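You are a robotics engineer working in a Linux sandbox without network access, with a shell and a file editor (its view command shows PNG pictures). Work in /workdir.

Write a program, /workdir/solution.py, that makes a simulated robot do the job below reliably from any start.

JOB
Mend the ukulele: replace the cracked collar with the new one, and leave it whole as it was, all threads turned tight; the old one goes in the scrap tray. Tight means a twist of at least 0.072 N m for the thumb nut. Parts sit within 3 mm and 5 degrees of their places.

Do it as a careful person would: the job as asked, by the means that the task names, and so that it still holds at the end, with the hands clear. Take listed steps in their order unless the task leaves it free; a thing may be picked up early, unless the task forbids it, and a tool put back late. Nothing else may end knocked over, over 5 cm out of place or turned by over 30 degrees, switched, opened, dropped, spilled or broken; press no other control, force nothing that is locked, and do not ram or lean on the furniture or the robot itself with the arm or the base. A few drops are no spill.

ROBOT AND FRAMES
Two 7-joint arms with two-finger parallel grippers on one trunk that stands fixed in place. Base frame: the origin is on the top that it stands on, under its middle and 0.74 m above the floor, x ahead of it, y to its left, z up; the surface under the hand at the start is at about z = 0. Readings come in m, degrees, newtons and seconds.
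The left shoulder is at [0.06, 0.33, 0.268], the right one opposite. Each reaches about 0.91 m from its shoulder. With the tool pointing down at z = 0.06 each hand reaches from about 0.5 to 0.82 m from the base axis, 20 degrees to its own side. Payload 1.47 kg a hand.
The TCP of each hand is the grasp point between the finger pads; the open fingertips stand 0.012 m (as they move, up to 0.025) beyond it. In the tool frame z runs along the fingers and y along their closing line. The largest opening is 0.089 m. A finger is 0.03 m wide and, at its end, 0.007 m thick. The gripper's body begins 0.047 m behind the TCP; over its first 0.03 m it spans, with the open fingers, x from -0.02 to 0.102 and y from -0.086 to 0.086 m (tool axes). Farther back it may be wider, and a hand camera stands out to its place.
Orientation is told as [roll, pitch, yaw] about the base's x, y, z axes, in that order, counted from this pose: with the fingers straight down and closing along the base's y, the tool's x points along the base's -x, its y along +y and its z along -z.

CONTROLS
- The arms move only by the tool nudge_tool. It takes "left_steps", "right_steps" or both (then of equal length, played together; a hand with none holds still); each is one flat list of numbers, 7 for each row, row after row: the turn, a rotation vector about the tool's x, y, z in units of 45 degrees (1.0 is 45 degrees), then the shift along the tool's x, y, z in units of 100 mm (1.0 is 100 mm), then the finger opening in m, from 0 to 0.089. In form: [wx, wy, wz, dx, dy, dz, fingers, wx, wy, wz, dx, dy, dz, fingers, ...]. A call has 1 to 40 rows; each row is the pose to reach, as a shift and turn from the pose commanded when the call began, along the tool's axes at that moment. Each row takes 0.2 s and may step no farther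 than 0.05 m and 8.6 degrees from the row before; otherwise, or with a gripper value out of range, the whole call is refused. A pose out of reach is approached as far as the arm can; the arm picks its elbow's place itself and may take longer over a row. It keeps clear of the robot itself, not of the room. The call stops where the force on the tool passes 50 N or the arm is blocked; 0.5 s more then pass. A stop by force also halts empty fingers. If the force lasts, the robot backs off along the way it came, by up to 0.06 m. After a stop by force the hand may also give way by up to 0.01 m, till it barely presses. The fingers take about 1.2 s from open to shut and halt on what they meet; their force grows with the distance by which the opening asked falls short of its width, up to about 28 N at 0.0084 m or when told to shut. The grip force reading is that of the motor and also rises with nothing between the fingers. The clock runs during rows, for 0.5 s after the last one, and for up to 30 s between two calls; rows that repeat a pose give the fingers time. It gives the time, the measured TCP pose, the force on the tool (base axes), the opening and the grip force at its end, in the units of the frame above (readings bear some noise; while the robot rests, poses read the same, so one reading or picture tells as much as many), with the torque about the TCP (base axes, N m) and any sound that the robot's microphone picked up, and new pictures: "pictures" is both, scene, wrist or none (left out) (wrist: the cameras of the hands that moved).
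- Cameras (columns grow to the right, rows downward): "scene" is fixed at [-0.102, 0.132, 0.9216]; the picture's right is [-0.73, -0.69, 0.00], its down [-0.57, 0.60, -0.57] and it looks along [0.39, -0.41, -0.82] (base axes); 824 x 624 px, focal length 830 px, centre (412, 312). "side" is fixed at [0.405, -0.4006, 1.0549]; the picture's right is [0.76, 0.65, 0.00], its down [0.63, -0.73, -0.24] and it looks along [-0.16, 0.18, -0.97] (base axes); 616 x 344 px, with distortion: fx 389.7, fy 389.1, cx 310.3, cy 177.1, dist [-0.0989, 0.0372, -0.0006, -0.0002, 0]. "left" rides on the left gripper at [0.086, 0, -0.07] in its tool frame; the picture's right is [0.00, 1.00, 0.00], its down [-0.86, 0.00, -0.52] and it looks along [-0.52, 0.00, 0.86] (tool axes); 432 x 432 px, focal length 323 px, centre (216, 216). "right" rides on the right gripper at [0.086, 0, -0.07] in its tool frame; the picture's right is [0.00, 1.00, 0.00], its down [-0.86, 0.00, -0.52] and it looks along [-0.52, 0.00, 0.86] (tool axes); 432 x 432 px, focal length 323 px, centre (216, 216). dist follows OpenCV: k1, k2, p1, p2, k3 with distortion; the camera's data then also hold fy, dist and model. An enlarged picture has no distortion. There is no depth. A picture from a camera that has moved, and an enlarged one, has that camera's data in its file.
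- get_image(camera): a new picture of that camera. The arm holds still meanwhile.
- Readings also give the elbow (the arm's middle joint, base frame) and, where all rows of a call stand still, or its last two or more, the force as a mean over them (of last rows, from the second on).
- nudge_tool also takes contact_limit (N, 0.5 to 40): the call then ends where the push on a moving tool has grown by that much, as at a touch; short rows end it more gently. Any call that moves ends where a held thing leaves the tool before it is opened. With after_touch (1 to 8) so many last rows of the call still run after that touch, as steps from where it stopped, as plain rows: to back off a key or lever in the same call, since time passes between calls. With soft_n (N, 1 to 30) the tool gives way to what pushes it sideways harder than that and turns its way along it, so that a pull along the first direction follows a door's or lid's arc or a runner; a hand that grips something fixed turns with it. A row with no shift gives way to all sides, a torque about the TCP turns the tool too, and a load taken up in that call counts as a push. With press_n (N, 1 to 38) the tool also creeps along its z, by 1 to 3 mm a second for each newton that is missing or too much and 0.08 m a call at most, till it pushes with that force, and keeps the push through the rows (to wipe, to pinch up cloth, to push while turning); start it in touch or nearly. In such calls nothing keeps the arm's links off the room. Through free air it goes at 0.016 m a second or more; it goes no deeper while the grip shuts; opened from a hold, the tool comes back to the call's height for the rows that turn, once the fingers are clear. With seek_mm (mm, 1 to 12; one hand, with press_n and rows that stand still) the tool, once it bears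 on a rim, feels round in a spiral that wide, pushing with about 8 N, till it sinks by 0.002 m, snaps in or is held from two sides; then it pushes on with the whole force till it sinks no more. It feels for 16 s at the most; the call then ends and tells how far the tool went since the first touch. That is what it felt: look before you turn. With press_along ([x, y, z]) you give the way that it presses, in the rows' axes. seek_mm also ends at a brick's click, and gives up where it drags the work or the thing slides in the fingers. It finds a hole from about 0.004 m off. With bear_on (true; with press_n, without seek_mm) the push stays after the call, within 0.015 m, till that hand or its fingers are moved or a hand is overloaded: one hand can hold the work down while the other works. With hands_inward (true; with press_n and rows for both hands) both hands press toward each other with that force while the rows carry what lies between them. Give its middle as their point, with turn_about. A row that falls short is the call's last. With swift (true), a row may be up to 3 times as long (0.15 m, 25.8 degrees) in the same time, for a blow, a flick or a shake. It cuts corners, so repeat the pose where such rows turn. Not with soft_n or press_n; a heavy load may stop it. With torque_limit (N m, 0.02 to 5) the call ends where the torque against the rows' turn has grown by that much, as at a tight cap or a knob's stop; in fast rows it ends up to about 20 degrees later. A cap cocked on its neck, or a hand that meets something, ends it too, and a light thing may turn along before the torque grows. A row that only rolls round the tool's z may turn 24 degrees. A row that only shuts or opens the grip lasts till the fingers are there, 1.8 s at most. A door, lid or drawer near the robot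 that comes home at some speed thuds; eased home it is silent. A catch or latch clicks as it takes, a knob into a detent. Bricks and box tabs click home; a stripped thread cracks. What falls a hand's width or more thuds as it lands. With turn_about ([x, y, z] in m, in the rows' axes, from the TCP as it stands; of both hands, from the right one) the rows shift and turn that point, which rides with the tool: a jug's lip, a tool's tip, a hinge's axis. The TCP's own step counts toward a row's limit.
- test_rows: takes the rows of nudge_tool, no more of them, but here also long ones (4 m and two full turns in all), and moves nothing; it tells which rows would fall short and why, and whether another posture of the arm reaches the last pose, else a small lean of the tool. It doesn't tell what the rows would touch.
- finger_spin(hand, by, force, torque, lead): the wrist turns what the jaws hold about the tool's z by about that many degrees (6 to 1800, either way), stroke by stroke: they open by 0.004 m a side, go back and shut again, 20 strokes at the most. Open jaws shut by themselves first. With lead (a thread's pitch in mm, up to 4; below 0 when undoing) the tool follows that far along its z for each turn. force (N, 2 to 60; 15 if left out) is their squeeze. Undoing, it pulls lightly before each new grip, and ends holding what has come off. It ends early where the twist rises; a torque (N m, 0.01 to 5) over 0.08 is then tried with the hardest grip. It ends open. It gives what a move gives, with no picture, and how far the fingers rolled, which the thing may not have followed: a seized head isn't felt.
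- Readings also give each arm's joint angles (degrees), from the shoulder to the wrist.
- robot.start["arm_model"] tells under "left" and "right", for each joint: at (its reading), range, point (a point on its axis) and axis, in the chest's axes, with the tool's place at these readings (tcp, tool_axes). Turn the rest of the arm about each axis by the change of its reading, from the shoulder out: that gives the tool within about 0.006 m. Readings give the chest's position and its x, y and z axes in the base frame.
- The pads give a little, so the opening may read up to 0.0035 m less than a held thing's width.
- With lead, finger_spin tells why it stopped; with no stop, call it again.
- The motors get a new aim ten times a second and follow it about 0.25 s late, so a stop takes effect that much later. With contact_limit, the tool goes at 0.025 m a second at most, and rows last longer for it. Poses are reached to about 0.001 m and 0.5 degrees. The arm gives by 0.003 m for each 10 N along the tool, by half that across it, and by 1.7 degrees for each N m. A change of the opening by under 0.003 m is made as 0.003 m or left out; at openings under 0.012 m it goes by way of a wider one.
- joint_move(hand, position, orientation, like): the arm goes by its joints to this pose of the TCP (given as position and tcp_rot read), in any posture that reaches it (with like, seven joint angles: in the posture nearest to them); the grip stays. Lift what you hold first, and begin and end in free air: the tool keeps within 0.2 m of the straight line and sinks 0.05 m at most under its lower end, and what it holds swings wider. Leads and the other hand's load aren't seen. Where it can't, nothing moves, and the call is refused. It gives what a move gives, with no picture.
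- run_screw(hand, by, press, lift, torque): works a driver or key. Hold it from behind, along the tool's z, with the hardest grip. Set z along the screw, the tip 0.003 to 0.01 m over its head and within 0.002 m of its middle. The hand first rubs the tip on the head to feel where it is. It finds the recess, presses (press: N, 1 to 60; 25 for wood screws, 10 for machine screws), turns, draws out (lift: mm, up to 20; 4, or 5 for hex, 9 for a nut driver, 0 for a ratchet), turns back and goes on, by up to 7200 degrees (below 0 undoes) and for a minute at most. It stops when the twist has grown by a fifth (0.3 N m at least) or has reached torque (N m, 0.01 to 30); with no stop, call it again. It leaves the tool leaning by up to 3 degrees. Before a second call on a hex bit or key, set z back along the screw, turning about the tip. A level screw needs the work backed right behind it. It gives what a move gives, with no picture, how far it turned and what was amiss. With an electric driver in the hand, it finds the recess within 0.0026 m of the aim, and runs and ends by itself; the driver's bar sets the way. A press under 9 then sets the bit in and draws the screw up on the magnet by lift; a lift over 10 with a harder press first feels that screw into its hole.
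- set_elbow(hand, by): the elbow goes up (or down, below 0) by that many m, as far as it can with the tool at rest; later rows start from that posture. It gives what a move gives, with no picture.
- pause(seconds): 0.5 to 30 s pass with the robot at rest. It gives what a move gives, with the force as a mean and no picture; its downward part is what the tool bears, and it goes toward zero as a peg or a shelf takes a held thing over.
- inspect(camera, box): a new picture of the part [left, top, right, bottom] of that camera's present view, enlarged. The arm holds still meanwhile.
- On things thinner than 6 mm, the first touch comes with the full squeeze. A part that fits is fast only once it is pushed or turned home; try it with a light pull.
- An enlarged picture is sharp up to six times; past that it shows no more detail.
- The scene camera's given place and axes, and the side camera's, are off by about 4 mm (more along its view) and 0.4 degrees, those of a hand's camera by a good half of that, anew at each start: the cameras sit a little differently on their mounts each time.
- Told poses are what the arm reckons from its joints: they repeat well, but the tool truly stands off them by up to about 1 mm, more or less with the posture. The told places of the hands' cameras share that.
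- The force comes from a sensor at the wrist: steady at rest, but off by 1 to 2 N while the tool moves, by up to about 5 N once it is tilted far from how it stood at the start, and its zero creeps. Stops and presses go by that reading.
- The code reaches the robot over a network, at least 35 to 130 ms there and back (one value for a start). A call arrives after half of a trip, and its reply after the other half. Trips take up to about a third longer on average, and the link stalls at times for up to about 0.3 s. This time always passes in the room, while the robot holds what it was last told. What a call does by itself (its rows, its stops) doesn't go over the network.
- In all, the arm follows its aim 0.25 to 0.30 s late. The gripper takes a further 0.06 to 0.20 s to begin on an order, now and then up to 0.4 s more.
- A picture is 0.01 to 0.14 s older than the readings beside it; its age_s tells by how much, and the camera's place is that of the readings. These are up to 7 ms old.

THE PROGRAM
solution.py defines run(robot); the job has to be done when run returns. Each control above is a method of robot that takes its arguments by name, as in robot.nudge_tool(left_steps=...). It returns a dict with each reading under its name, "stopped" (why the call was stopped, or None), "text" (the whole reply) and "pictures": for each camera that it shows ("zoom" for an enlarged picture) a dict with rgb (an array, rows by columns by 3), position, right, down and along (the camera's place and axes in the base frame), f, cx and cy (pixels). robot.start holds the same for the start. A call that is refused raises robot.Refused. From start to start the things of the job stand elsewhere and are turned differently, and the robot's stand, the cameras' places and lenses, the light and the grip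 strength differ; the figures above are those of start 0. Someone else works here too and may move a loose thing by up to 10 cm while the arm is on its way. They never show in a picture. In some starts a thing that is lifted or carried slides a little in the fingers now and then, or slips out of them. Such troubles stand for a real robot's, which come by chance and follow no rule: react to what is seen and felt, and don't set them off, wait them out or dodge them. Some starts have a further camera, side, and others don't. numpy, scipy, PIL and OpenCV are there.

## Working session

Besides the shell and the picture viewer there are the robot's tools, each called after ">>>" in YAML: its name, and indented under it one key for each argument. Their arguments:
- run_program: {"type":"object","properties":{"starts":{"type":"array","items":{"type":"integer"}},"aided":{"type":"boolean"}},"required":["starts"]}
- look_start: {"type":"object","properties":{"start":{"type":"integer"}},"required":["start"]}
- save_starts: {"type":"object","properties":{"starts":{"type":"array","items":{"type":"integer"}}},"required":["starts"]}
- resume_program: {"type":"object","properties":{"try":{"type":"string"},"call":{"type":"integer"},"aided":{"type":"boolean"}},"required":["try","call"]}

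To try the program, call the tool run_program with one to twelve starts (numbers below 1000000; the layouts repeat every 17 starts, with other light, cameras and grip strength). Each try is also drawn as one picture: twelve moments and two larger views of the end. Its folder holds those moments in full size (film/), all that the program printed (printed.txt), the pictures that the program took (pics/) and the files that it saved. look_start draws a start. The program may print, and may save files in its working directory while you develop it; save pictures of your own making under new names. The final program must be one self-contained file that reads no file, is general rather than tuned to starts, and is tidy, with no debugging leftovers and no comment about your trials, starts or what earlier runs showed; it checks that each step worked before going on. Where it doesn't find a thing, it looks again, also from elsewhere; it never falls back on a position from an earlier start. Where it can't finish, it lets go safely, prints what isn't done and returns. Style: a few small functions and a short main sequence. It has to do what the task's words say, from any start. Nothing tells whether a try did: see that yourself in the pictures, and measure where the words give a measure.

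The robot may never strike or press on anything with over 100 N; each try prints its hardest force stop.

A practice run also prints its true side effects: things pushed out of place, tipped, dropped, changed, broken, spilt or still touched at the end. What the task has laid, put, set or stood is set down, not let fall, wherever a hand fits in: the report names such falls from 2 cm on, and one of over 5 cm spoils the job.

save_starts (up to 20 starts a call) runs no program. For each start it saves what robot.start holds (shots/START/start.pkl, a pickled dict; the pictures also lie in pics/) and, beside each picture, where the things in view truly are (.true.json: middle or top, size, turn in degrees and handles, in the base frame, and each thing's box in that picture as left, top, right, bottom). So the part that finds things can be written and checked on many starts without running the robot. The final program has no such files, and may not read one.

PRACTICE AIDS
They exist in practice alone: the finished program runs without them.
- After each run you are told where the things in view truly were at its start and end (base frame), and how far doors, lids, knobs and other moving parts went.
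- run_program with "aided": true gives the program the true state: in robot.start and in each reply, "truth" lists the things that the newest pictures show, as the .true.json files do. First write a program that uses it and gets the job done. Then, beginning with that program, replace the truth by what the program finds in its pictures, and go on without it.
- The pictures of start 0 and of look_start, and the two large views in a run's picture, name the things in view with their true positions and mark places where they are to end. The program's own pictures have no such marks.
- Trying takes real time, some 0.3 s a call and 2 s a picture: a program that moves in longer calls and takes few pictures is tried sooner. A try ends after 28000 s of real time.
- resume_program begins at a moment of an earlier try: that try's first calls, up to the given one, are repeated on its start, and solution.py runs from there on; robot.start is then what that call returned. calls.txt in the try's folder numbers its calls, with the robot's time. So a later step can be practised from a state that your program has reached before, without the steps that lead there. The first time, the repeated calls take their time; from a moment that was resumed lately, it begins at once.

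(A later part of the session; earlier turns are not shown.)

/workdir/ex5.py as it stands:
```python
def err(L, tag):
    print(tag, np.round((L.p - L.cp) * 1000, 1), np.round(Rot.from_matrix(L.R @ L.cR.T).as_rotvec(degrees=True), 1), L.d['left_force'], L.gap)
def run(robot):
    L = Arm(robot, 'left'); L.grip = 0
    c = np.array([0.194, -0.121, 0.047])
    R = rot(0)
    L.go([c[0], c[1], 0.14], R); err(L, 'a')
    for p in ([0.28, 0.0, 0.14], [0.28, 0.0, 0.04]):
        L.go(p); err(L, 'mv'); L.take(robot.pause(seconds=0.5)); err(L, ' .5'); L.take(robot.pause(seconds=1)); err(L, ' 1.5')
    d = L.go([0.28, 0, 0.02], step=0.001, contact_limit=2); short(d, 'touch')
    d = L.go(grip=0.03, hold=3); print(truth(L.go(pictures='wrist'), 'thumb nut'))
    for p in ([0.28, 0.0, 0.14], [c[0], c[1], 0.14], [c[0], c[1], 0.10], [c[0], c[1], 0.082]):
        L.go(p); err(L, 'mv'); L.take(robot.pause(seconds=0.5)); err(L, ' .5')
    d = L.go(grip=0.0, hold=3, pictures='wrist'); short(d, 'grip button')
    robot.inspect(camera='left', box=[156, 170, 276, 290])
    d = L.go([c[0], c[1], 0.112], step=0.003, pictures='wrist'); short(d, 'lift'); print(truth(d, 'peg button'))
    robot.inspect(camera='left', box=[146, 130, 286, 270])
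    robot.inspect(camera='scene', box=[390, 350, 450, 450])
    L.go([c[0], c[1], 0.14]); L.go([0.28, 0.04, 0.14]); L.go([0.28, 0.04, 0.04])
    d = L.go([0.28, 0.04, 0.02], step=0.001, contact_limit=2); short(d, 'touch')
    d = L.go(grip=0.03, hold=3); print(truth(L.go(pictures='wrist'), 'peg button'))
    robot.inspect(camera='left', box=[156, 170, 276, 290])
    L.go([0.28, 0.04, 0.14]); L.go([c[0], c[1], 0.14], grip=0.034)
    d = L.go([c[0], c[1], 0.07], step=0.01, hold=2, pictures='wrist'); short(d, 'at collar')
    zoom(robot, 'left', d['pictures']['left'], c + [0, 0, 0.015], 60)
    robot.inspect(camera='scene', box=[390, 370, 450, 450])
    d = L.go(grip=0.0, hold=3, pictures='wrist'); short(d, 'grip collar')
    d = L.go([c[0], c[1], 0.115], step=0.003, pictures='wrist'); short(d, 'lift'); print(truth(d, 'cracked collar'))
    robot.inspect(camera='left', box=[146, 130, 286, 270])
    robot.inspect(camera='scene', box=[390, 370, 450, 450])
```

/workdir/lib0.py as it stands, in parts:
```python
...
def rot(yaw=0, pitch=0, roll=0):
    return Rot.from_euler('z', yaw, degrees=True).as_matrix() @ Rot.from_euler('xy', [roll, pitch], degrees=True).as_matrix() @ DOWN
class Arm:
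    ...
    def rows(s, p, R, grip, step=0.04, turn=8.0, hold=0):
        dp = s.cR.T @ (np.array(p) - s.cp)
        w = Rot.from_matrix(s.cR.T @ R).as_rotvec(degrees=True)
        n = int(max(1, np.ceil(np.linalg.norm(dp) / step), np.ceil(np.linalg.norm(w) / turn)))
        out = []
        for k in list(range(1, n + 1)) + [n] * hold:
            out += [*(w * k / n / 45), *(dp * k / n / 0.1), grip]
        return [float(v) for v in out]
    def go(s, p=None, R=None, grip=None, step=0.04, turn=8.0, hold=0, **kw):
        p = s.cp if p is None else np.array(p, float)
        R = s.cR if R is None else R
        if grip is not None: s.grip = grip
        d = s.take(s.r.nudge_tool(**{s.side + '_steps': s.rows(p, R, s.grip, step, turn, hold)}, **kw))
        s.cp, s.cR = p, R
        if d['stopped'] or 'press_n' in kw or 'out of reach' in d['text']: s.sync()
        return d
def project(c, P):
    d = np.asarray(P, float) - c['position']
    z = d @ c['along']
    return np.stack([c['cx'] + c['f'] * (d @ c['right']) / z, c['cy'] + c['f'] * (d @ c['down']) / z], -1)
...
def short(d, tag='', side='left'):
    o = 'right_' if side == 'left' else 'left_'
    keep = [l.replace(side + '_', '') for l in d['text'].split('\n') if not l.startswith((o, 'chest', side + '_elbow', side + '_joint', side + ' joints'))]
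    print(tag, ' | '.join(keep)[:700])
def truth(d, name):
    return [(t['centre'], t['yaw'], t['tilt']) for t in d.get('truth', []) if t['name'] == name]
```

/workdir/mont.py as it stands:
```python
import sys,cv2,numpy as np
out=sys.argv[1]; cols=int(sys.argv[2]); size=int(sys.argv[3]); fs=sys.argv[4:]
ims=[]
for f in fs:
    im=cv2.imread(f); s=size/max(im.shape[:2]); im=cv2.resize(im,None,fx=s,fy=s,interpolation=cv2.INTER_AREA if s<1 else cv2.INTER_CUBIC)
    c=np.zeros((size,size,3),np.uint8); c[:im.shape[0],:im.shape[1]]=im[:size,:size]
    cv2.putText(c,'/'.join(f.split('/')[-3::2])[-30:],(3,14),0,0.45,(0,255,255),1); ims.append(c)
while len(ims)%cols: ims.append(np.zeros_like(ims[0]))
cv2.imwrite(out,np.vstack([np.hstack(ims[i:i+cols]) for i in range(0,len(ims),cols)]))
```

>>> resume_program:
  try: "005_start4"
  call: 30
  aided: true

```text
start 4: the program ran to its end; ended at 243 s after 39 calls; force stops 0; side effects: none; picture: runs/006_start4/film.png
truly, at the start (base frame, m): collar middle [0.196, 0.102, 0.009], turned -113.0 degrees; peg button middle [0.194, -0.121, 0.06], turned -90.0 degrees; collar middle [0.236, -0.121, 0.047], turned -90.0 degrees; peg button middle [0.236, -0.121, 0.06], turned -90.0 degrees; collar middle [0.194, -0.07, 0.047], turned -90.0 degrees; peg button middle [0.194, -0.07, 0.06], turned -90.0 degrees; collar middle [0.236, -0.07, 0.047], turned -90.0 degrees; peg button middle [0.236, -0.07, 0.06], turned -90.0 degrees; thumb nut middle [0.194, -0.121, 0.073], turned -90.0 degrees; thumb nut middle [0.236, -0.121, 0.073], turned -90.0 degrees; thumb nut middle [0.194, -0.07, 0.073], turned -90.0 degrees; thumb nut middle [0.236, -0.07, 0.073], turned -90.0 degrees; cracked collar middle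 [0.194, -0.121, 0.047], turned -90.0 degrees; koa scrap top [0.309, -0.085, 0.004], turned -4.0 degrees; leaflet middle [0.53, -0.21, 0.133], turned -84.0 degrees; scrap tray middle [0.309, -0.085, 0.01], turned -4.0 degrees
truly, at the end (base frame, m): collar middle [0.196, 0.102, 0.009], turned -113.0 degrees; peg button middle [0.194, -0.121, 0.061], turned -90.0 degrees; collar middle [0.236, -0.121, 0.047], turned -90.0 degrees; peg button middle [0.236, -0.121, 0.06], turned -90.0 degrees; collar middle [0.194, -0.07, 0.047], turned -90.0 degrees; peg button middle [0.194, -0.07, 0.06], turned -90.0 degrees; collar middle [0.236, -0.07, 0.047], turned -90.0 degrees; peg button middle [0.236, -0.07, 0.06], turned -90.0 degrees; thumb nut middle [0.28, 0.002, 0.005], turned 37.0 degrees; thumb nut middle [0.236, -0.121, 0.073], turned -90.0 degrees; thumb nut middle [0.194, -0.07, 0.073], turned -90.0 degrees; thumb nut middle [0.236, -0.07, 0.073], turned -90.0 degrees; cracked collar middle [0.194, -0.121, 0.047], turned -90.0 degrees; koa scrap top [0.309, -0.085, 0.004], turned -4.0 degrees; scrap tray middle [0.309, -0.085, 0.01], turned -4.0 degrees; blue tray middle [0.196, 0.102, 0.005], turned -113.0 degrees
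[-0.2  0.2 -0.5] [0. 0. 0.] [0.1, 0.2, -0.3] 0.0304
mv [-0.7 -0.3 -0.8] [ 0.1 -0.1  0.1] [-0.2, -0.1, -0.1] 0.0304
 .5 [-0.5  0.  -0.8] [0. 0. 0.] [-0.3, 0.2, -0.2] 0.0304
mv [0. 0. 0.] [0. 0. 0.] [-0.2, 0.3, -0.3] 0.0304
 .5 [0.  0.1 0. ] [-0.1  0.1 -0. ] [-0.2, 0.2, 0.2] 0.0304
mv [0. 0. 0.] [0. 0. 0.] [-0.1, 0.1, -0.2] 0.0304
 .5 [0. 0. 0.] [0. 0. 0.] [0.0, 0.3, -0.1] 0.0304
grip button time_s: 222.7 | position: [0.194, -0.1209, 0.1292] | tcp_rot: [0.6, -0.1, -42.0] | force: [-0.2, 0.2, -0.1] | mean force: [-0.1, 0.17, -0.1] | wrist_torque: [-0.05, -0.04, 0.0] | finger_gap: 0.0 | grip_force: 20.3
lift time_s: 223.9 | position: [0.194, -0.1209, 0.1292] | tcp_rot: [0.6, -0.1, -42.0] | force: [-0.1, 0.2, -0.2] | wrist_torque: [-0.04, -0.02, 0.0] | finger_gap: 0.0 | grip_force: 20.1 | left hand out of reach, approached as far as the arm can: row 2 (row 2: the arm would meet the robot's body; short by 0.006 m and 0.0 degrees)
[([0.194, -0.121, 0.061], -90.0, 0), ([0.236, -0.121, 0.06], -90.0, 0), ([0.194, -0.07, 0.06], -90.0, 0), ([0.236, -0.07, 0.06], -90.0, 0)]
touch time_s: 232.4 | position: [0.2804, 0.0402, 0.0244] | tcp_rot: [0.6, -0.1, -42.0] | force: [-0.2, 0.4, -0.1] | wrist_torque: [-0.05, -0.04, 0.0] | finger_gap: 0.0 | grip_force: 20.4 | stopped in row 19 (left hand): the force on the tool changed by as much as was asked; the commanded pose now lies on the row's line, as far along as the tool got
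[([0.194, -0.121, 0.061], -90.0, 0), ([0.236, -0.121, 0.06], -90.0, 0), ([0.194, -0.07, 0.06], -90.0, 0), ([0.236, -0.07, 0.06], -90.0, 0)]
at collar time_s: 239.2 | position: [0.1934, -0.1212, 0.1383] | tcp_rot: [0.6, -0.2, -42.0] | force: [0.1, 0.4, -0.3] | wrist_torque: [-0.06, 0.02, 0.01] | finger_gap: 0.034 | grip_force: 0.1 | left hand out of reach, approached as far as the arm can: row 1 (row 1: the arm would meet the robot's body; short by 0.009 m and 0.0 degrees)
grip collar time_s: 241.6 | position: [0.1936, -0.121, 0.1382] | tcp_rot: [0.7, -0.2, -42.0] | force: [0.0, 0.0, 0.1] | mean force: [-0.07, 0.26, -0.01] | wrist_torque: [-0.01, 0.01, 0.0] | finger_gap: 0.0 | grip_force: 22.9
lift time_s: 243.0 | position: [0.1936, -0.1213, 0.1323] | tcp_rot: [0.7, -0.2, -42.0] | force: [-0.3, 0.4, 0.0] | wrist_torque: [-0.07, -0.04, 0.01] | finger_gap: 0.0 | grip_force: 23.3 | left hand out of reach, approached as far as the arm can: row 4 (row 4: the arm would meet the robot's body; short by 0.006 m and 0.0 degrees)
[([0.194, -0.121, 0.047], -90.0, 0)]
```

```bash
cd /workdir; d=$(ls -d runs/* | tail -1); echo $d; head -16 $d/printed.txt | cut -c1-250; python3 mont.py view/m.png 4 430 $(ls $d/pics/*zoom.png | tail -8)
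```

```text
runs/006_start4
a [0. 0. 0.] [0. 0. 0.] [-0.1, 0.3, -0.2] 0.0131
mv [-0.5  1.3 -0.6] [-0.1  0.1  0.3] [-0.5, 0.4, -0.1] 0.0131
 .5 [-0.5  1.3 -0.7] [-0.1  0.1  0.3] [-0.4, 0.5, -0.2] 0.0131
 1.5 [-0.5  1.3 -0.7] [-0.1  0.1  0.3] [-0.3, 0.2, -0.1] 0.0131
mv [-0.5  2.1 -0.8] [-0.1  0.1  0.4] [0.2, 0.8, 0.0] 0.0131
 .5 [-0.6  1.8 -0.4] [-0.1  0.1  0.3] [-0.2, 0.6, -0.2] 0.0131
 1.5 [-0.6  1.8 -0.4] [-0.1  0.1  0.3] [-0.1, 0.9, -0.3] 0.0131
touch time_s: 209.2 | position: [0.2793, 0.001, 0.0264] | tcp_rot: [0.6, -0.1, -42.0] | force: [0.1, -0.1, 0.1] | wrist_torque: [-0.01, 0.01, 0.0] | finger_gap: 0.0131 | grip_force: 28.5 | stopped in row 15 (left hand): the force on the tool changed 
[([0.28, 0.002, 0.005], 37.0, 0), ([0.236, -0.121, 0.073], -90.0, 0), ([0.194, -0.07, 0.073], -90.0, 0), ([0.236, -0.07, 0.073], -90.0, 0)]
mv [-0.2  0.3 -0.6] [-0.1 -0.1  0.1] [0.2, 0.1, -0.3] 0.0304
 .5 [-0.2  0.2 -0.5] [0. 0. 0.] [0.1, 0.2, -0.3] 0.0304
mv [-0.7 -0.3 -0.8] [ 0.1 -0.1  0.1] [-0.2, -0.1, -0.1] 0.0304
 .5 [-0.5  0.  -0.8] [0. 0. 0.] [-0.3, 0.2, -0.2] 0.0304
mv [0. 0. 0.] [0. 0. 0.] [-0.2, 0.3, -0.3] 0.0304
 .5 [0.  0.1 0. ] [-0.1  0.1 -0. ] [-0.2, 0.2, 0.2] 0.0304
mv [0. 0. 0.] [0. 0. 0.] [-0.1, 0.1, -0.2] 0.0304
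```

View /workdir/view/m.png

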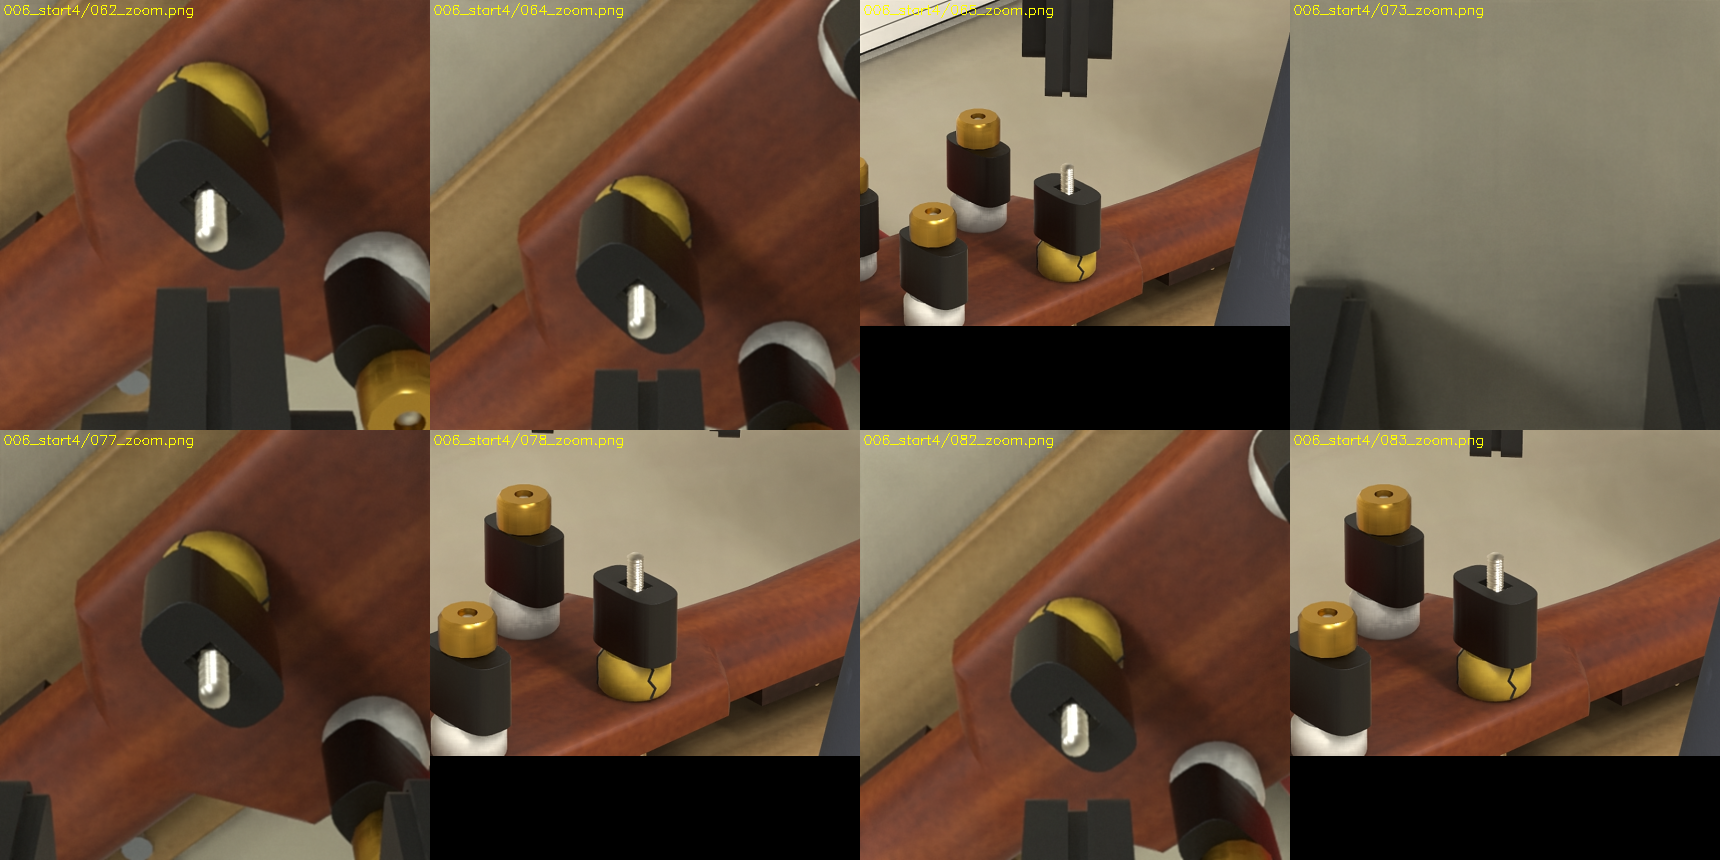

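View /workdir/runs/006_start4/film.png

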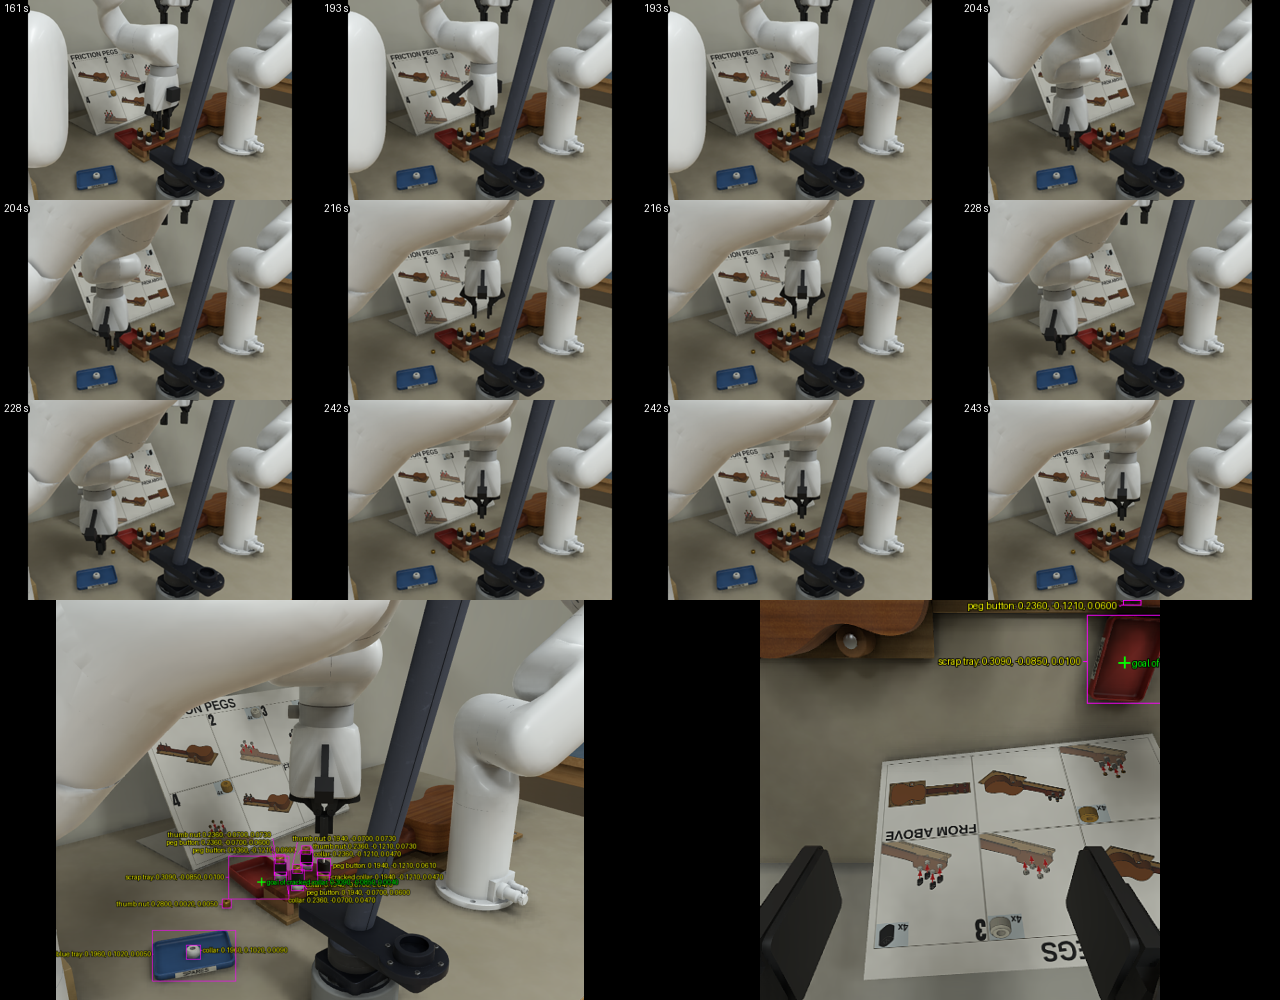

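```bash
cd /workdir; cat > ex6.py <<'E'
def run(robot):
    L = Arm(robot, 'left'); L.grip = 0
    print(robot.start['text'])
    c = np.array([0.194, -0.121, 0.047])
    d = robot.test_rows(left_steps=L.rows([c[0], c[1], 0.14], rot(0), 0)); print(d['text'], list(d))
    d = L.go([c[0], c[1], 0.14], rot(0)); print(d['text'])
    print(robot.start.get('arm_model'))
E
cat lib0.py ex6.py > solution.py
```

```text
(no output)
```

>>> resume_program:
  try: "005_start4"
  call: 30
  aided: true

```text
start 4: the program ran to its end; ended at 198 s after 2 calls; force stops 0; side effects: koa nut0 is still touched; picture: runs/007_start4/film.png
truly, at the start (base frame, m): collar middle [0.196, 0.102, 0.009], turned -113.0 degrees; peg button middle [0.194, -0.121, 0.06], turned -90.0 degrees; collar middle [0.236, -0.121, 0.047], turned -90.0 degrees; peg button middle [0.236, -0.121, 0.06], turned -90.0 degrees; collar middle [0.194, -0.07, 0.047], turned -90.0 degrees; peg button middle [0.194, -0.07, 0.06], turned -90.0 degrees; collar middle [0.236, -0.07, 0.047], turned -90.0 degrees; peg button middle [0.236, -0.07, 0.06], turned -90.0 degrees; thumb nut middle [0.194, -0.121, 0.073], turned -90.0 degrees; thumb nut middle [0.236, -0.121, 0.073], turned -90.0 degrees; thumb nut middle [0.194, -0.07, 0.073], turned -90.0 degrees; thumb nut middle [0.236, -0.07, 0.073], turned -90.0 degrees; cracked collar middle [0.194, -0.121, 0.047], turned -90.0 degrees; koa scrap top [0.309, -0.085, 0.004], turned -4.0 degrees; leaflet middle [0.53, -0.21, 0.133], turned -84.0 degrees; scrap tray middle [0.309, -0.085, 0.01], turned -4.0 degrees
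truly, at the end (base frame, m): collar middle [0.196, 0.102, 0.009], turned -113.0 degrees; peg button middle [0.194, -0.121, 0.061], turned -90.0 degrees; collar middle [0.236, -0.121, 0.047], turned -90.0 degrees; peg button middle [0.236, -0.121, 0.06], turned -90.0 degrees; collar middle [0.194, -0.07, 0.047], turned -90.0 degrees; peg button middle [0.194, -0.07, 0.06], turned -90.0 degrees; collar middle [0.236, -0.07, 0.047], turned -90.0 degrees; peg button middle [0.236, -0.07, 0.06], turned -90.0 degrees; thumb nut middle [0.194, -0.121, 0.112], turned 37.0 degrees; thumb nut middle [0.236, -0.121, 0.073], turned -90.0 degrees; thumb nut middle [0.194, -0.07, 0.073], turned -90.0 degrees; thumb nut middle [0.236, -0.07, 0.073], turned -90.0 degrees; cracked collar middle [0.194, -0.121, 0.047], turned -90.0 degrees; koa scrap top [0.309, -0.085, 0.004], turned -4.0 degrees; scrap tray middle [0.309, -0.085, 0.01], turned -4.0 degrees; blue tray middle [0.196, 0.102, 0.005], turned -113.0 degrees
 posture of the arm reaches the last pose) ['stopped', 'text', 'left hand would fall short', 'truth', 'pictures']
time_s: 197.6
left_position: [0.1937, -0.1213, 0.134]
left_tcp_rot: [0.7, -0.1, -42.2]
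left_force: [0.3, 0.1, -0.5]
left_wrist_torque: [-0.02, 0.05, 0.0]
left_finger_gap: 0.0131
left_grip_force: 27.9
left_joint angles: [149.2, 47.3, -87.4, 120.7, 51.5, 67.8, 175.2]
left_elbow: [-0.0991, 0.174, 0.4652]
left hand out of reach, approached as far as the arm can: row 8 (row 8: the arm would meet the robot's body; short by 0.001 m and 4.0 degrees)
right_position: [0.3451, -0.3081, 0.3772]
right_tcp_rot: [0.0, 0.0, 0.0]
right_force: [-0.1, -0.1, -0.1]
right_wrist_torque: [0.01, -0.02, 0.0]
right_finger_gap: 0.0887
right_grip_force: 0.0
right_joint angles: [66.0, -50.0, -34.1, 122.3, -26.0, 101.2, -142.9]
right_elbow: [0.0068, -0.5218, 0.49]
left joints allow a turn about the tool's z of: [360.0, 0.0]
chest position: [0.0, -0.0001, 0.268]
chest axes: [[1.0, 0.0, 0.0], [0.0, 1.0, 0.0], [0.0, 0.0, 1.0]]
{'left': {'at': [43.05, -5.74, 10.65, 98.33, 1.04, 87.3, -126.44], 'range': [[-175.0, 175.0], [-116.0, 118.0], [-175.0, 175.0], [-3.0, 181.0], [-175.0, 175.0], [-95.0, 178.0], [-175.0, 175.0]], 'point': [[0.06, 0.33, 0.0], [0.06, 0.33, 0.0], [0.0386, 0.35, 0.2916], [0.0695, 0.3079, 0.2967], [0.2735, 0.0287, 0.3581], [0.2735, 0.0287, 0.3581], [0.3186, -0.0325, 0.2611]], 'axis': [[0.0, 0.0, -1.0], [0.6827, 0.7307, 0.0], [0.0731, -0.0683, -0.995], [0.8053, 0.5926, 0.0185], [-0.5928, 0.804, 0.0469], [0.8049, 0.5934, 0.0004], [-0.0005, 0.0, 1.0]], 'slides': [False, False, False, False, False, False, False], 'tcp': [0.3187, -0.0324, 0.1113], 'tool_axes': [[-1.0, 0.0007, -0.0005], [0.0007, 1.0, 0.0], [0.0005, 0.0, -1.0]]}, 'right': {'at': [66.07, -50.08, -34.12, 122.3, -26.0, 101.18, -142.85], 'range': [[-175.0, 175.0], [-116.0, 118.0], [-175.0, 175.0], [-3.0, 181.0], [-175.0, 175.0], [-95.0, 178.0], [-175.0, 175.0]], 'point': [[0.06, -0.33, 0.0], [0.06, -0.33, 0.0], [-0.0311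, -0.5354, 0.1881], [0.0071, -0.5219, 0.2214], [0.2846, -0.3541, 0.3561], [0.2846, -0.3541, 0.3561], [0.3452, -0.3082, 0.2591]], 'axis': [[0.0, 0.0, 1.0], [-0.9141, 0.4056, 0.0], [-0.311, -0.701, 0.6417], [-0.6107, 0.6648, 0.4302], [0.7817, 0.5927, 0.1938], [-0.6042, 0.7968, 0.0002], [-0.0002, 0.0001, -1.0]], 'slides': [False, False, False, False, False, False, False], 'tcp': [0.3451, -0.3081, 0.1093], 'tool_axes': [[-1.0, -0.0003, 0.0002], [-0.0003, 1.0, 0.0001], [-0.0002, 0.0001, -1.0]]}}
```

```bash
cd /workdir; d=$(ls -d runs/* | tail -1); echo $d; head -48 $d/printed.txt | cut -c1-450 | grep -v -e force -e torque -e chest
```

```text
runs/007_start4
time_s: 195.0
left_position: [0.1935, -0.1208, 0.1251]
left_tcp_rot: [1.5, 0.6, -99.8]
left_finger_gap: 0.0131
left_joint angles: [57.6, 8.1, 16.8, 125.7, -5.4, 46.5, 158.2]
left_elbow: [0.0961, 0.245, 0.551]
right_position: [0.3451, -0.3081, 0.3772]
right_tcp_rot: [0.0, 0.0, 0.0]
right_finger_gap: 0.0887
right_joint angles: [66.0, -50.0, -34.1, 122.3, -26.0, 101.2, -142.9]
right_elbow: [0.0068, -0.5218, 0.49]
left joints allow a turn about the tool's z of: [340.0, -20.0]
left hand would fall short: row 8, 9, 10, 11, 12, 13 (row 8: the arm would meet the robot's body; short by 0.001 m and 4.0 degrees; another posture of the arm reaches the last pose) ['stopped', 'text', 'left hand would fall short', 'truth', 'pictures']
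time_s: 197.6
left_position: [0.1937, -0.1213, 0.134]
left_tcp_rot: [0.7, -0.1, -42.2]
left_finger_gap: 0.0131
left_joint angles: [149.2, 47.3, -87.4, 120.7, 51.5, 67.8, 175.2]
left_elbow: [-0.0991, 0.174, 0.4652]
left hand out of reach, approached as far as the arm can: row 8 (row 8: the arm would meet the robot's body; short by 0.001 m and 4.0 degrees)
right_position: [0.3451, -0.3081, 0.3772]
right_tcp_rot: [0.0, 0.0, 0.0]
right_finger_gap: 0.0887
right_joint angles: [66.0, -50.0, -34.1, 122.3, -26.0, 101.2, -142.9]
right_elbow: [0.0068, -0.5218, 0.49]
left joints allow a turn about the tool's z of: [360.0, 0.0]
{'left': {'at': [43.05, -5.74, 10.65, 98.33, 1.04, 87.3, -126.44], 'range': [[-175.0, 175.0], [-116.0, 118.0], [-175.0, 175.0], [-3.0, 181.0], [-175.0, 175.0], [-95.0, 178.0], [-175.0, 175.0]], 'point': [[0.06, 0.33, 0.0], [0.06, 0.33, 0.0], [0.0386, 0.35, 0.2916], [0.0695, 0.3079, 0.2967], [0.2735, 0.0287, 0.3581], [0.2735, 0.0287, 0.3581], [0.3186, -0.0325, 0.2611]], 'axis': [[0.0, 0.0, -1.0], [0.6827, 0.7307, 0.0], [0.0731, -0.0683, -0.995], [
```

```bash
cd /workdir; python3 - <<'E'
s=open('lib0.py').read()
s=s.replace("def project(c, P):","""def turn_to(L, yaw):
    now = np.degrees(np.arctan2(-L.cR[0, 1], L.cR[1, 1]))
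    j7 = L.d[L.side + '_joint angles'][6]
    dy = (yaw - now + 180) % 360 - 180
    if abs(j7 + dy) > 172: dy -= 360 * np.sign(dy)
    n = int(np.ceil(abs(dy) / 120 + 1e-9))
    for k in range(1, n + 1): L.go(R=rot(now + dy * k / n))
def project(c, P):""")
open('lib0.py','w').write(s)
s=open('ex5.py').read()
s=s.replace("L.go([c[0], c[1], 0.14], R); err(L, 'a')","L.go([c[0], c[1], 0.14]); turn_to(L, 0); err(L, 'a')")
open('ex5.py','w').write(s)
E
cat lib0.py ex5.py > solution.py
```

```text
(no output)
```

>>> resume_program:
  try: "005_start4"
  call: 30
  aided: true

```text
start 4: the program ran to its end; ended at 254 s after 42 calls; force stops 0; side effects: koa worn is still touched; picture: runs/008_start4/film.png
truly, at the start (base frame, m): collar middle [0.196, 0.102, 0.009], turned -113.0 degrees; peg button middle [0.194, -0.121, 0.06], turned -90.0 degrees; collar middle [0.236, -0.121, 0.047], turned -90.0 degrees; peg button middle [0.236, -0.121, 0.06], turned -90.0 degrees; collar middle [0.194, -0.07, 0.047], turned -90.0 degrees; peg button middle [0.194, -0.07, 0.06], turned -90.0 degrees; collar middle [0.236, -0.07, 0.047], turned -90.0 degrees; peg button middle [0.236, -0.07, 0.06], turned -90.0 degrees; thumb nut middle [0.194, -0.121, 0.073], turned -90.0 degrees; thumb nut middle [0.236, -0.121, 0.073], turned -90.0 degrees; thumb nut middle [0.194, -0.07, 0.073], turned -90.0 degrees; thumb nut middle [0.236, -0.07, 0.073], turned -90.0 degrees; cracked collar middle [0.194, -0.121, 0.047], turned -90.0 degrees; koa scrap top [0.309, -0.085, 0.004], turned -4.0 degrees; leaflet middle [0.53, -0.21, 0.133], turned -84.0 degrees; scrap tray middle [0.309, -0.085, 0.01], turned -4.0 degrees
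truly, at the end (base frame, m): collar middle [0.196, 0.102, 0.009], turned -113.0 degrees; peg button middle [0.281, 0.04, 0.009], turned -90.0 degrees; collar middle [0.236, -0.121, 0.047], turned -90.0 degrees; peg button middle [0.236, -0.121, 0.06], turned -90.0 degrees; collar middle [0.194, -0.07, 0.047], turned -90.0 degrees; peg button middle [0.194, -0.07, 0.06], turned -90.0 degrees; collar middle [0.236, -0.07, 0.047], turned -90.0 degrees; peg button middle [0.236, -0.07, 0.06], turned -90.0 degrees; thumb nut middle [0.279, 0.0, 0.005], turned 65.0 degrees; thumb nut middle [0.236, -0.121, 0.073], turned -90.0 degrees; thumb nut middle [0.194, -0.07, 0.073], turned -90.0 degrees; thumb nut middle [0.236, -0.07, 0.073], turned -90.0 degrees; cracked collar middle [0.194, -0.121, 0.092], turned -90.0 degrees; koa scrap top [0.309, -0.085, 0.004], turned -4.0 degrees; scrap tray middle [0.309, -0.085, 0.01], turned -4.0 degrees; blue tray middle [0.196, 0.102, 0.005], turned -113.0 degrees
.0127 | grip_force: 27.8 | stopped in row 16 (left hand): the force on the tool changed by as much as was asked; the commanded pose now lies on the row's line, as far along as the tool got
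[([0.279, 0.0, 0.005], 65.0, 0), ([0.236, -0.121, 0.073], -90.0, 0), ([0.194, -0.07, 0.073], -90.0, 0), ([0.236, -0.07, 0.073], -90.0, 0)]
mv [-0.1 -0.8  0.9] [-0.1 -0.2 -0. ] [0.2, 0.4, 0.1] 0.03
 .5 [-0.3 -0.7  0.4] [0. 0. 0.] [0.0, 0.3, -0.1] 0.03
mv [-0.3 -0.2 -0.4] [ 0.1 -0.1  0. ] [-0.1, -0.2, -0.2] 0.03
 .5 [-0.1 -0.1 -0.4] [0. 0. 0.] [0.0, 0.3, -0.2] 0.03
mv [-0.9 -0.3 -0.2] [0.1 0.  0. ] [-0.5, 0.4, -0.2] 0.03
 .5 [-0.7  0.  -0.1] [0. 0. 0.] [-0.2, 0.2, -0.4] 0.03
mv [-1.   0.2 -0.8] [0.1 0.  0. ] [-0.3, 0.5, 0.1] 0.03
 .5 [-0.7 -0.1 -0.4] [0. 0. 0.] [-0.3, 0.6, 0.2] 0.03
grip button time_s: 229.9 | position: [0.1933, -0.121, 0.0815] | tcp_rot: [-0.2, 0.0, 0.3] | force: [-0.1, 0.3, 0.0] | mean force: [-0.08, 0.45, 0.12] | wrist_torque: [-0.06, -0.02, 0.0] | finger_gap: 0.0123 | grip_force: 28.0
lift time_s: 232.7 | position: [0.1937, -0.1215, 0.1122] | tcp_rot: [-0.2, -0.1, 0.3] | force: [-0.2, 0.3, -0.1] | wrist_torque: [-0.06, -0.02, 0.0] | finger_gap: 0.0123 | grip_force: 27.8
[([0.194, -0.121, 0.091], -90.0, 0), ([0.236, -0.121, 0.06], -90.0, 0), ([0.194, -0.07, 0.06], -90.0, 0), ([0.236, -0.07, 0.06], -90.0, 0)]
touch time_s: 239.7 | position: [0.2802, 0.0397, 0.0308] | tcp_rot: [-0.2, 0.0, 0.3] | force: [0.3, 0.2, 0.4] | wrist_torque: [-0.05, 0.02, 0.0] | finger_gap: 0.0123 | grip_force: 28.0 | stopped in row 12 (left hand): the force on the tool changed by as much as was asked; the commanded pose now lies on the row's line, as far along as the tool got
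[([0.281, 0.04, 0.009], -90.0, 0), ([0.236, -0.121, 0.06], -90.0, 0), ([0.194, -0.07, 0.06], -90.0, 0), ([0.236, -0.07, 0.06], -90.0, 0)]
at collar time_s: 247.8 | position: [0.1934, -0.1209, 0.0696] | tcp_rot: [-0.1, 0.0, 0.2] | force: [-0.1, 0.5, -0.2] | mean force: [-0.11, 0.38, -0.21] | wrist_torque: [-0.09, -0.02, 0.0] | finger_gap: 0.0344 | grip_force: 0.0
grip collar time_s: 250.1 | position: [0.1933, -0.1207, 0.0694] | tcp_rot: [-0.1, 0.0, 0.2] | force: [0.1, 0.5, -0.2] | mean force: [-0.04, 0.53, -0.18] | wrist_torque: [-0.09, 0.01, 0.0] | finger_gap: 0.0177 | grip_force: 28.1
lift time_s: 253.7 | position: [0.1934, -0.1208, 0.1143] | tcp_rot: [-0.1, 0.0, 0.3] | force: [-0.2, 0.4, -0.2] | wrist_torque: [-0.07, -0.03, 0.0] | finger_gap: 0.0177 | grip_force: 27.4
[([0.194, -0.121, 0.092], -90.0, 0)]
```

```bash
cd /workdir; d=$(ls -d runs/* | tail -1); echo $d; head -17 $d/printed.txt | cut -c1-150; python3 mont.py view/m.png 4 430 $(ls $d/pics/*zoom.png | tail -8)
```

```text
runs/008_start4
a [-0.2 -0.5 -0.2] [-0.1 -0.   0.2] [-0.5, 0.4, -0.4] 0.0127
mv [-0.3 -0.   0.3] [-0.2 -0.   0.3] [0.2, 0.3, 0.2] 0.0127
 .5 [-0.4  0.2  0. ] [-0.1 -0.   0.3] [0.2, 0.1, -0.4] 0.0127
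 1.5 [-0.4  0.1  0. ] [-0.1 -0.   0.3] [0.1, 0.1, -0.4] 0.0127
mv [-0.8 -0.4  0.3] [-0.2 -0.   0.2] [0.0, 0.4, -0.1] 0.0127
 .5 [-0.5 -0.6 -0.2] [-0.2 -0.   0.3] [-0.1, 0.1, -0.1] 0.0127
 1.5 [-0.5 -0.6 -0.2] [-0.2 -0.   0.3] [-0.4, 0.2, -0.2] 0.0127
touch time_s: 216.3 | position: [0.2797, 0.0001, 0.0262] | tcp_rot: [-0.2, 0.0, 0.3] | force: [0.2, 0.4, 1.0] | wrist_torque: [-0.1, 0.02, 0.0] | fing
[([0.279, 0.0, 0.005], 65.0, 0), ([0.236, -0.121, 0.073], -90.0, 0), ([0.194, -0.07, 0.073], -90.0, 0), ([0.236, -0.07, 0.073], -90.0, 0)]
mv [-0.1 -0.8  0.9] [-0.1 -0.2 -0. ] [0.2, 0.4, 0.1] 0.03
 .5 [-0.3 -0.7  0.4] [0. 0. 0.] [0.0, 0.3, -0.1] 0.03
mv [-0.3 -0.2 -0.4] [ 0.1 -0.1  0. ] [-0.1, -0.2, -0.2] 0.03
 .5 [-0.1 -0.1 -0.4] [0. 0. 0.] [0.0, 0.3, -0.2] 0.03
mv [-0.9 -0.3 -0.2] [0.1 0.  0. ] [-0.5, 0.4, -0.2] 0.03
 .5 [-0.7  0.  -0.1] [0. 0. 0.] [-0.2, 0.2, -0.4] 0.03
mv [-1.   0.2 -0.8] [0.1 0.  0. ] [-0.3, 0.5, 0.1] 0.03
 .5 [-0.7 -0.1 -0.4] [0. 0. 0.] [-0.3, 0.6, 0.2] 0.03
```

View /workdir/view/m.png

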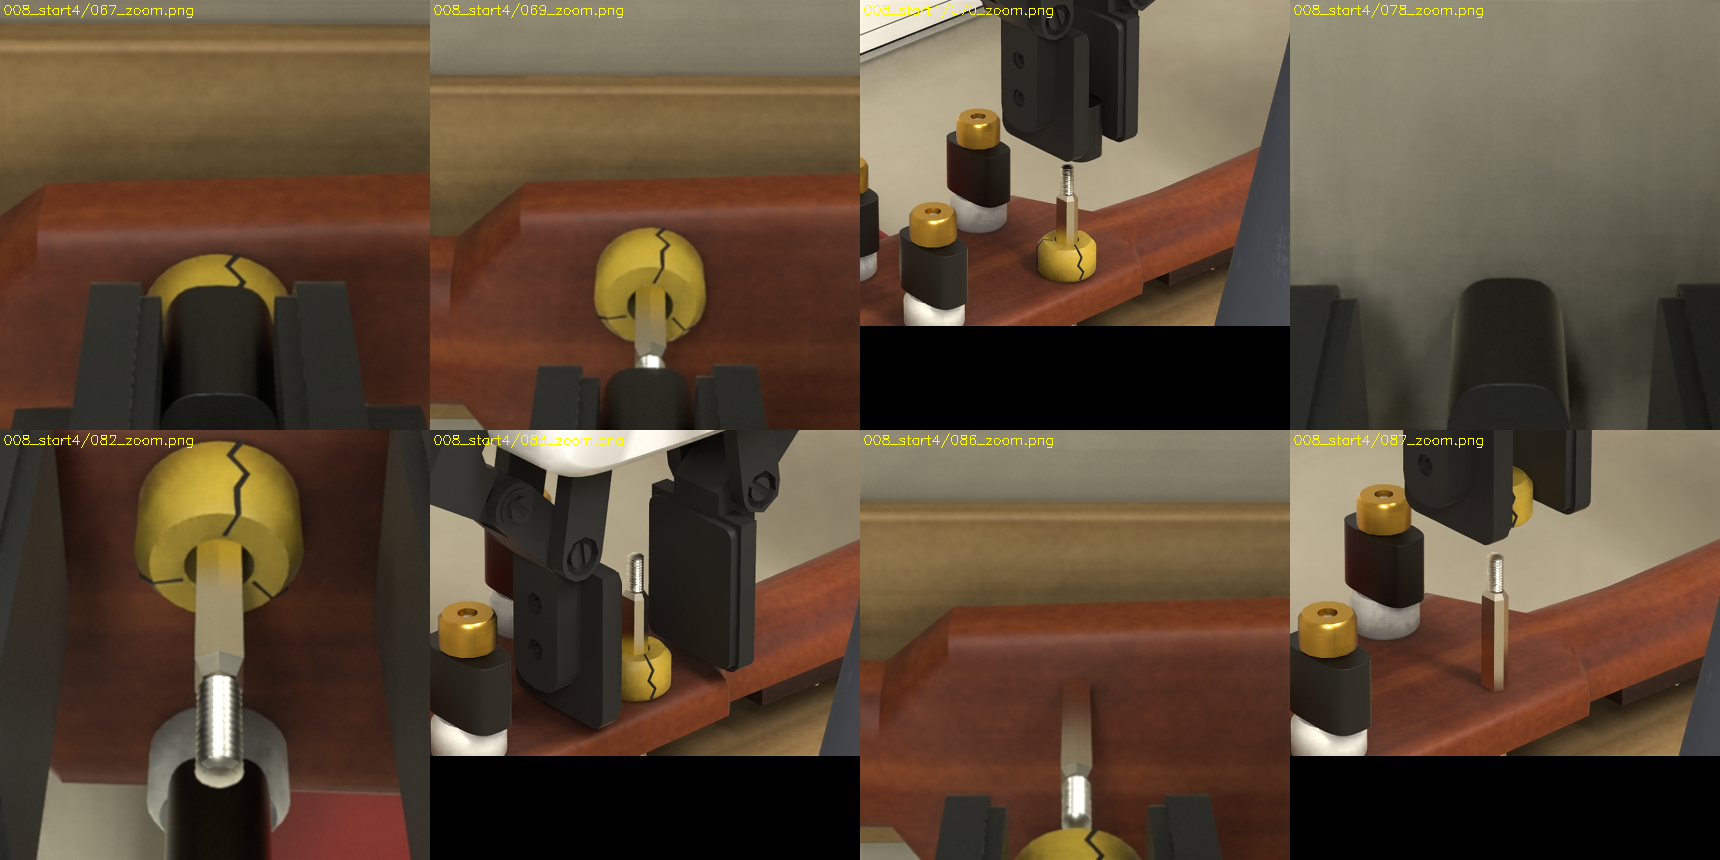

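```bash
cd /workdir; cat >> lib0.py <<'E'
def settle(L, p, R=None, tol=0.00015, verbose=True):
    p = np.array(p, float); R = L.cR if R is None else R
    es = []
    for k in range(5):
        e = p - L.p; w = Rot.from_matrix(R @ L.R.T)
        es.append(np.round(e * 1000, 1).tolist())
        if np.abs(e).max() < tol: break
        L.go(L.cp + e, w.as_matrix() @ L.cR, hold=2)
    if verbose: print('settle', es, L.d['left_tcp_rot'])
E
cat > ex7.py <<'E'
def run(robot):
    L = Arm(robot, 'left'); L.grip = 0
    c = np.array([0.194, -0.121, 0.047]); R = rot(0)
    L.go([c[0], c[1], 0.14], R); L.go([0.309, -0.085, 0.14]); L.go([0.309, -0.085, 0.04])
    d = L.go([0.309, -0.085, 0.02], step=0.001, contact_limit=2); short(d, 'touch')
    L.go(grip=0.028, hold=2); L.go([0.309, -0.085, 0.14], R)
    def fetch(p, z, name):
        L.go([p[0], p[1], 0.14], R, grip=0.034); L.go([p[0], p[1], z + 0.02]); L.go([p[0], p[1], z], hold=2)
        settle(L, [p[0], p[1], z], R)
        robot.inspect(camera='left', box=[156, 200, 276, 320])
        d = L.go(grip=0, hold=3); short(d, 'grip')
        L.go([p[0], p[1], 0.14], R); L.go([c[0], c[1], 0.14]); L.go([c[0], c[1], 0.112], hold=2)
        settle(L, [c[0], c[1], 0.112], R)
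        print(truth(robot.get_image(camera='left'), name)[:1])
        robot.inspect(camera='left', box=[146, 170, 286, 310])
    fetch([0.196, 0.102], 0.0315, 'collar')
    d = L.go(L.cp - [0, 0, 0.046], step=0.002, contact_limit=4); short(d, 'insert')
    robot.inspect(camera='scene', box=[390, 370, 450, 450])
    L.go(grip=0.03, hold=2); L.go([c[0], c[1], 0.14], R)
    fetch([0.2808, 0.04], 0.031, 'peg button')
    d = L.go(L.cp - [0, 0, 0.036], step=0.002, contact_limit=4); short(d, 'insert')
    robot.inspect(camera='scene', box=[390, 370, 450, 450])
    L.go(grip=0.03, hold=2); L.go([c[0], c[1], 0.14], R)
    fetch([0.2794, 0.0], 0.027, 'thumb nut')
    d = L.go(L.cp - [0, 0, 0.02], step=0.001, contact_limit=3); short(d, 'insert')
    robot.inspect(camera='scene', box=[390, 370, 450, 450])
    print(truth(robot.get_image(camera='left'), 'thumb nut')[:1])
E
cat lib0.py ex7.py > solution.py
```

```text
(no output)
```

>>> resume_program:
  try: "008_start4"
  call: 70
  aided: true

```text
start 4: the program ran to its end; ended at 341 s after 70 calls; force stops 0; side effects: koa nut0 is still touched; picture: runs/009_start4/film.png
truly, at the start (base frame, m): collar middle [0.196, 0.102, 0.009], turned -113.0 degrees; peg button middle [0.194, -0.121, 0.06], turned -90.0 degrees; collar middle [0.236, -0.121, 0.047], turned -90.0 degrees; peg button middle [0.236, -0.121, 0.06], turned -90.0 degrees; collar middle [0.194, -0.07, 0.047], turned -90.0 degrees; peg button middle [0.194, -0.07, 0.06], turned -90.0 degrees; collar middle [0.236, -0.07, 0.047], turned -90.0 degrees; peg button middle [0.236, -0.07, 0.06], turned -90.0 degrees; thumb nut middle [0.194, -0.121, 0.073], turned -90.0 degrees; thumb nut middle [0.236, -0.121, 0.073], turned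 -90.0 degrees; thumb nut middle [0.194, -0.07, 0.073], turned -90.0 degrees; thumb nut middle [0.236, -0.07, 0.073], turned -90.0 degrees; cracked collar middle [0.194, -0.121, 0.047], turned -90.0 degrees; koa scrap top [0.309, -0.085, 0.004], turned -4.0 degrees; leaflet middle [0.53, -0.21, 0.133], turned -84.0 degrees; scrap tray middle [0.309, -0.085, 0.01], turned -4.0 degrees
truly, at the end (base frame, m): collar middle [0.194, -0.121, 0.047], turned -113.0 degrees; peg button middle [0.188, 0.016, 0.009], turned -90.0 degrees; collar middle [0.236, -0.121, 0.047], turned -90.0 degrees; peg button middle [0.236, -0.121, 0.06], turned -90.0 degrees; collar middle [0.194, -0.07, 0.047], turned -90.0 degrees; peg button middle [0.194, -0.07, 0.06], turned -90.0 degrees; collar middle [0.236, -0.07, 0.047], turned -90.0 degrees; peg button middle [0.236, -0.07, 0.06], turned -90.0 degrees; thumb nut middle [0.194, -0.121, 0.078], turned 74.0 degrees; thumb nut middle [0.236, -0.121, 0.073], turned -90.0 degrees; thumb nut middle [0.194, -0.07, 0.073], turned -90.0 degrees; thumb nut middle [0.236, -0.07, 0.073], turned -90.0 degrees; cracked collar middle [0.309, -0.086, 0.009], turned -90.0 degrees; koa scrap top [0.309, -0.085, 0.004], turned -4.0 degrees; scrap tray middle [0.309, -0.085, 0.01], turned -4.0 degrees; blue tray middle [0.196, 0.102, 0.005], turned -113.0 degrees
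g as the tool got
settle [[-1.3, -0.8, 0.2], [0.8, -0.2, 0.0], [-0.7, -0.3, 0.4], [0.0, 0.6, -0.6], [1.2, 0.0, 0.5]] [-0.1, 0.0, 0.1]
grip time_s: 276.2 | position: [0.1963, 0.1022, 0.0321] | tcp_rot: [-0.1, 0.0, 0.1] | force: [-0.4, 0.3, 0.2] | mean force: [-0.25, 0.47, 0.21] | wrist_torque: [-0.07, -0.06, 0.0] | finger_gap: 0.0163 | grip_force: 27.7
settle [[0.2, -1.0, -0.1], [0.1, 0.0, -0.1]] [-0.1, 0.0, -0.4]
[([0.194, -0.121, 0.089], -113.0, 0)]
insert time_s: 287.3 | position: [0.1948, -0.121, 0.0704] | tcp_rot: [-0.1, 0.0, -0.4] | force: [-0.1, 0.5, 0.9] | wrist_torque: [-0.05, -0.01, 0.0] | finger_gap: 0.0163 | grip_force: 28.2 | stopped in row 23 (left hand): the force on the tool changed by as much as was asked; the commanded pose now lies on the row's line, as far along as the tool got
settle [[1.0, 0.0, -0.1], [-0.4, -0.1, -0.2], [0.4, 0.3, 0.1], [-0.2, -0.6, 0.1], [-0.1, -0.6, 0.2]] [0.0, 0.3, 0.2]
grip time_s: 302.6 | position: [0.2806, 0.0396, 0.0316] | tcp_rot: [0.0, 0.3, 0.2] | force: [-0.3, 0.6, -0.1] | mean force: [-0.37, 0.52, -0.28] | wrist_torque: [-0.1, -0.05, 0.0] | finger_gap: 0.0 | grip_force: 23.0
settle [[0.9, -0.1, 0.0], [0.0, -0.2, -0.1], [-0.9, 0.3, 0.0], [0.5, 0.5, 0.1], [0.0, -0.5, 0.2]] [0.0, -0.4, 0.2]
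[([0.188, 0.016, 0.009], -90.0, 0)]
insert time_s: 315.5 | position: [0.1941, -0.1213, 0.1017] | tcp_rot: [0.1, -0.4, 0.2] | force: [0.1, 0.4, 0.1] | wrist_torque: [-0.01, 0.0, 0.0] | finger_gap: 0.0 | grip_force: 22.2 | stopped in row 8 (left hand): the force on the tool changed by as much as was asked; the commanded pose now lies on the row's line, as far along as the tool got
settle [[0.1, -0.2, 0.0], [0.1, 0.0, 1.0], [0.0, 0.1, -0.3], [0.0, 0.1, -0.1]] [0.3, 0.0, -0.2]
grip time_s: 327.9 | position: [0.2794, -0.0001, 0.0271] | tcp_rot: [0.3, 0.0, -0.2] | force: [-0.2, -0.2, 0.0] | mean force: [-0.36, 0.08, 0.0] | wrist_torque: [0.02, -0.04, 0.0] | finger_gap: 0.0131 | grip_force: 28.1
settle [[0.3, -0.3, 0.6], [-0.3, 0.5, -0.6], [0.4, 0.0, -0.5], [-0.4, -0.8, 0.8], [-0.1, 0.1, 0.0]] [-0.1, 0.3, -0.2]
[([0.194, -0.121, 0.089], 78.0, 0)]
insert time_s: 340.3 | position: [0.1943, -0.1211, 0.1005] | tcp_rot: [-0.1, 0.2, -0.2] | force: [-0.7, 0.4, 0.4] | wrist_torque: [-0.02, -0.08, 0.01] | finger_gap: 0.0131 | grip_force: 27.5 | stopped in row 13 (left hand): the force on the tool changed by as much as was asked; the commanded pose now lies on the row's line, as far along as the tool got
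[([0.194, -0.121, 0.078], 74.0, 0)]
```

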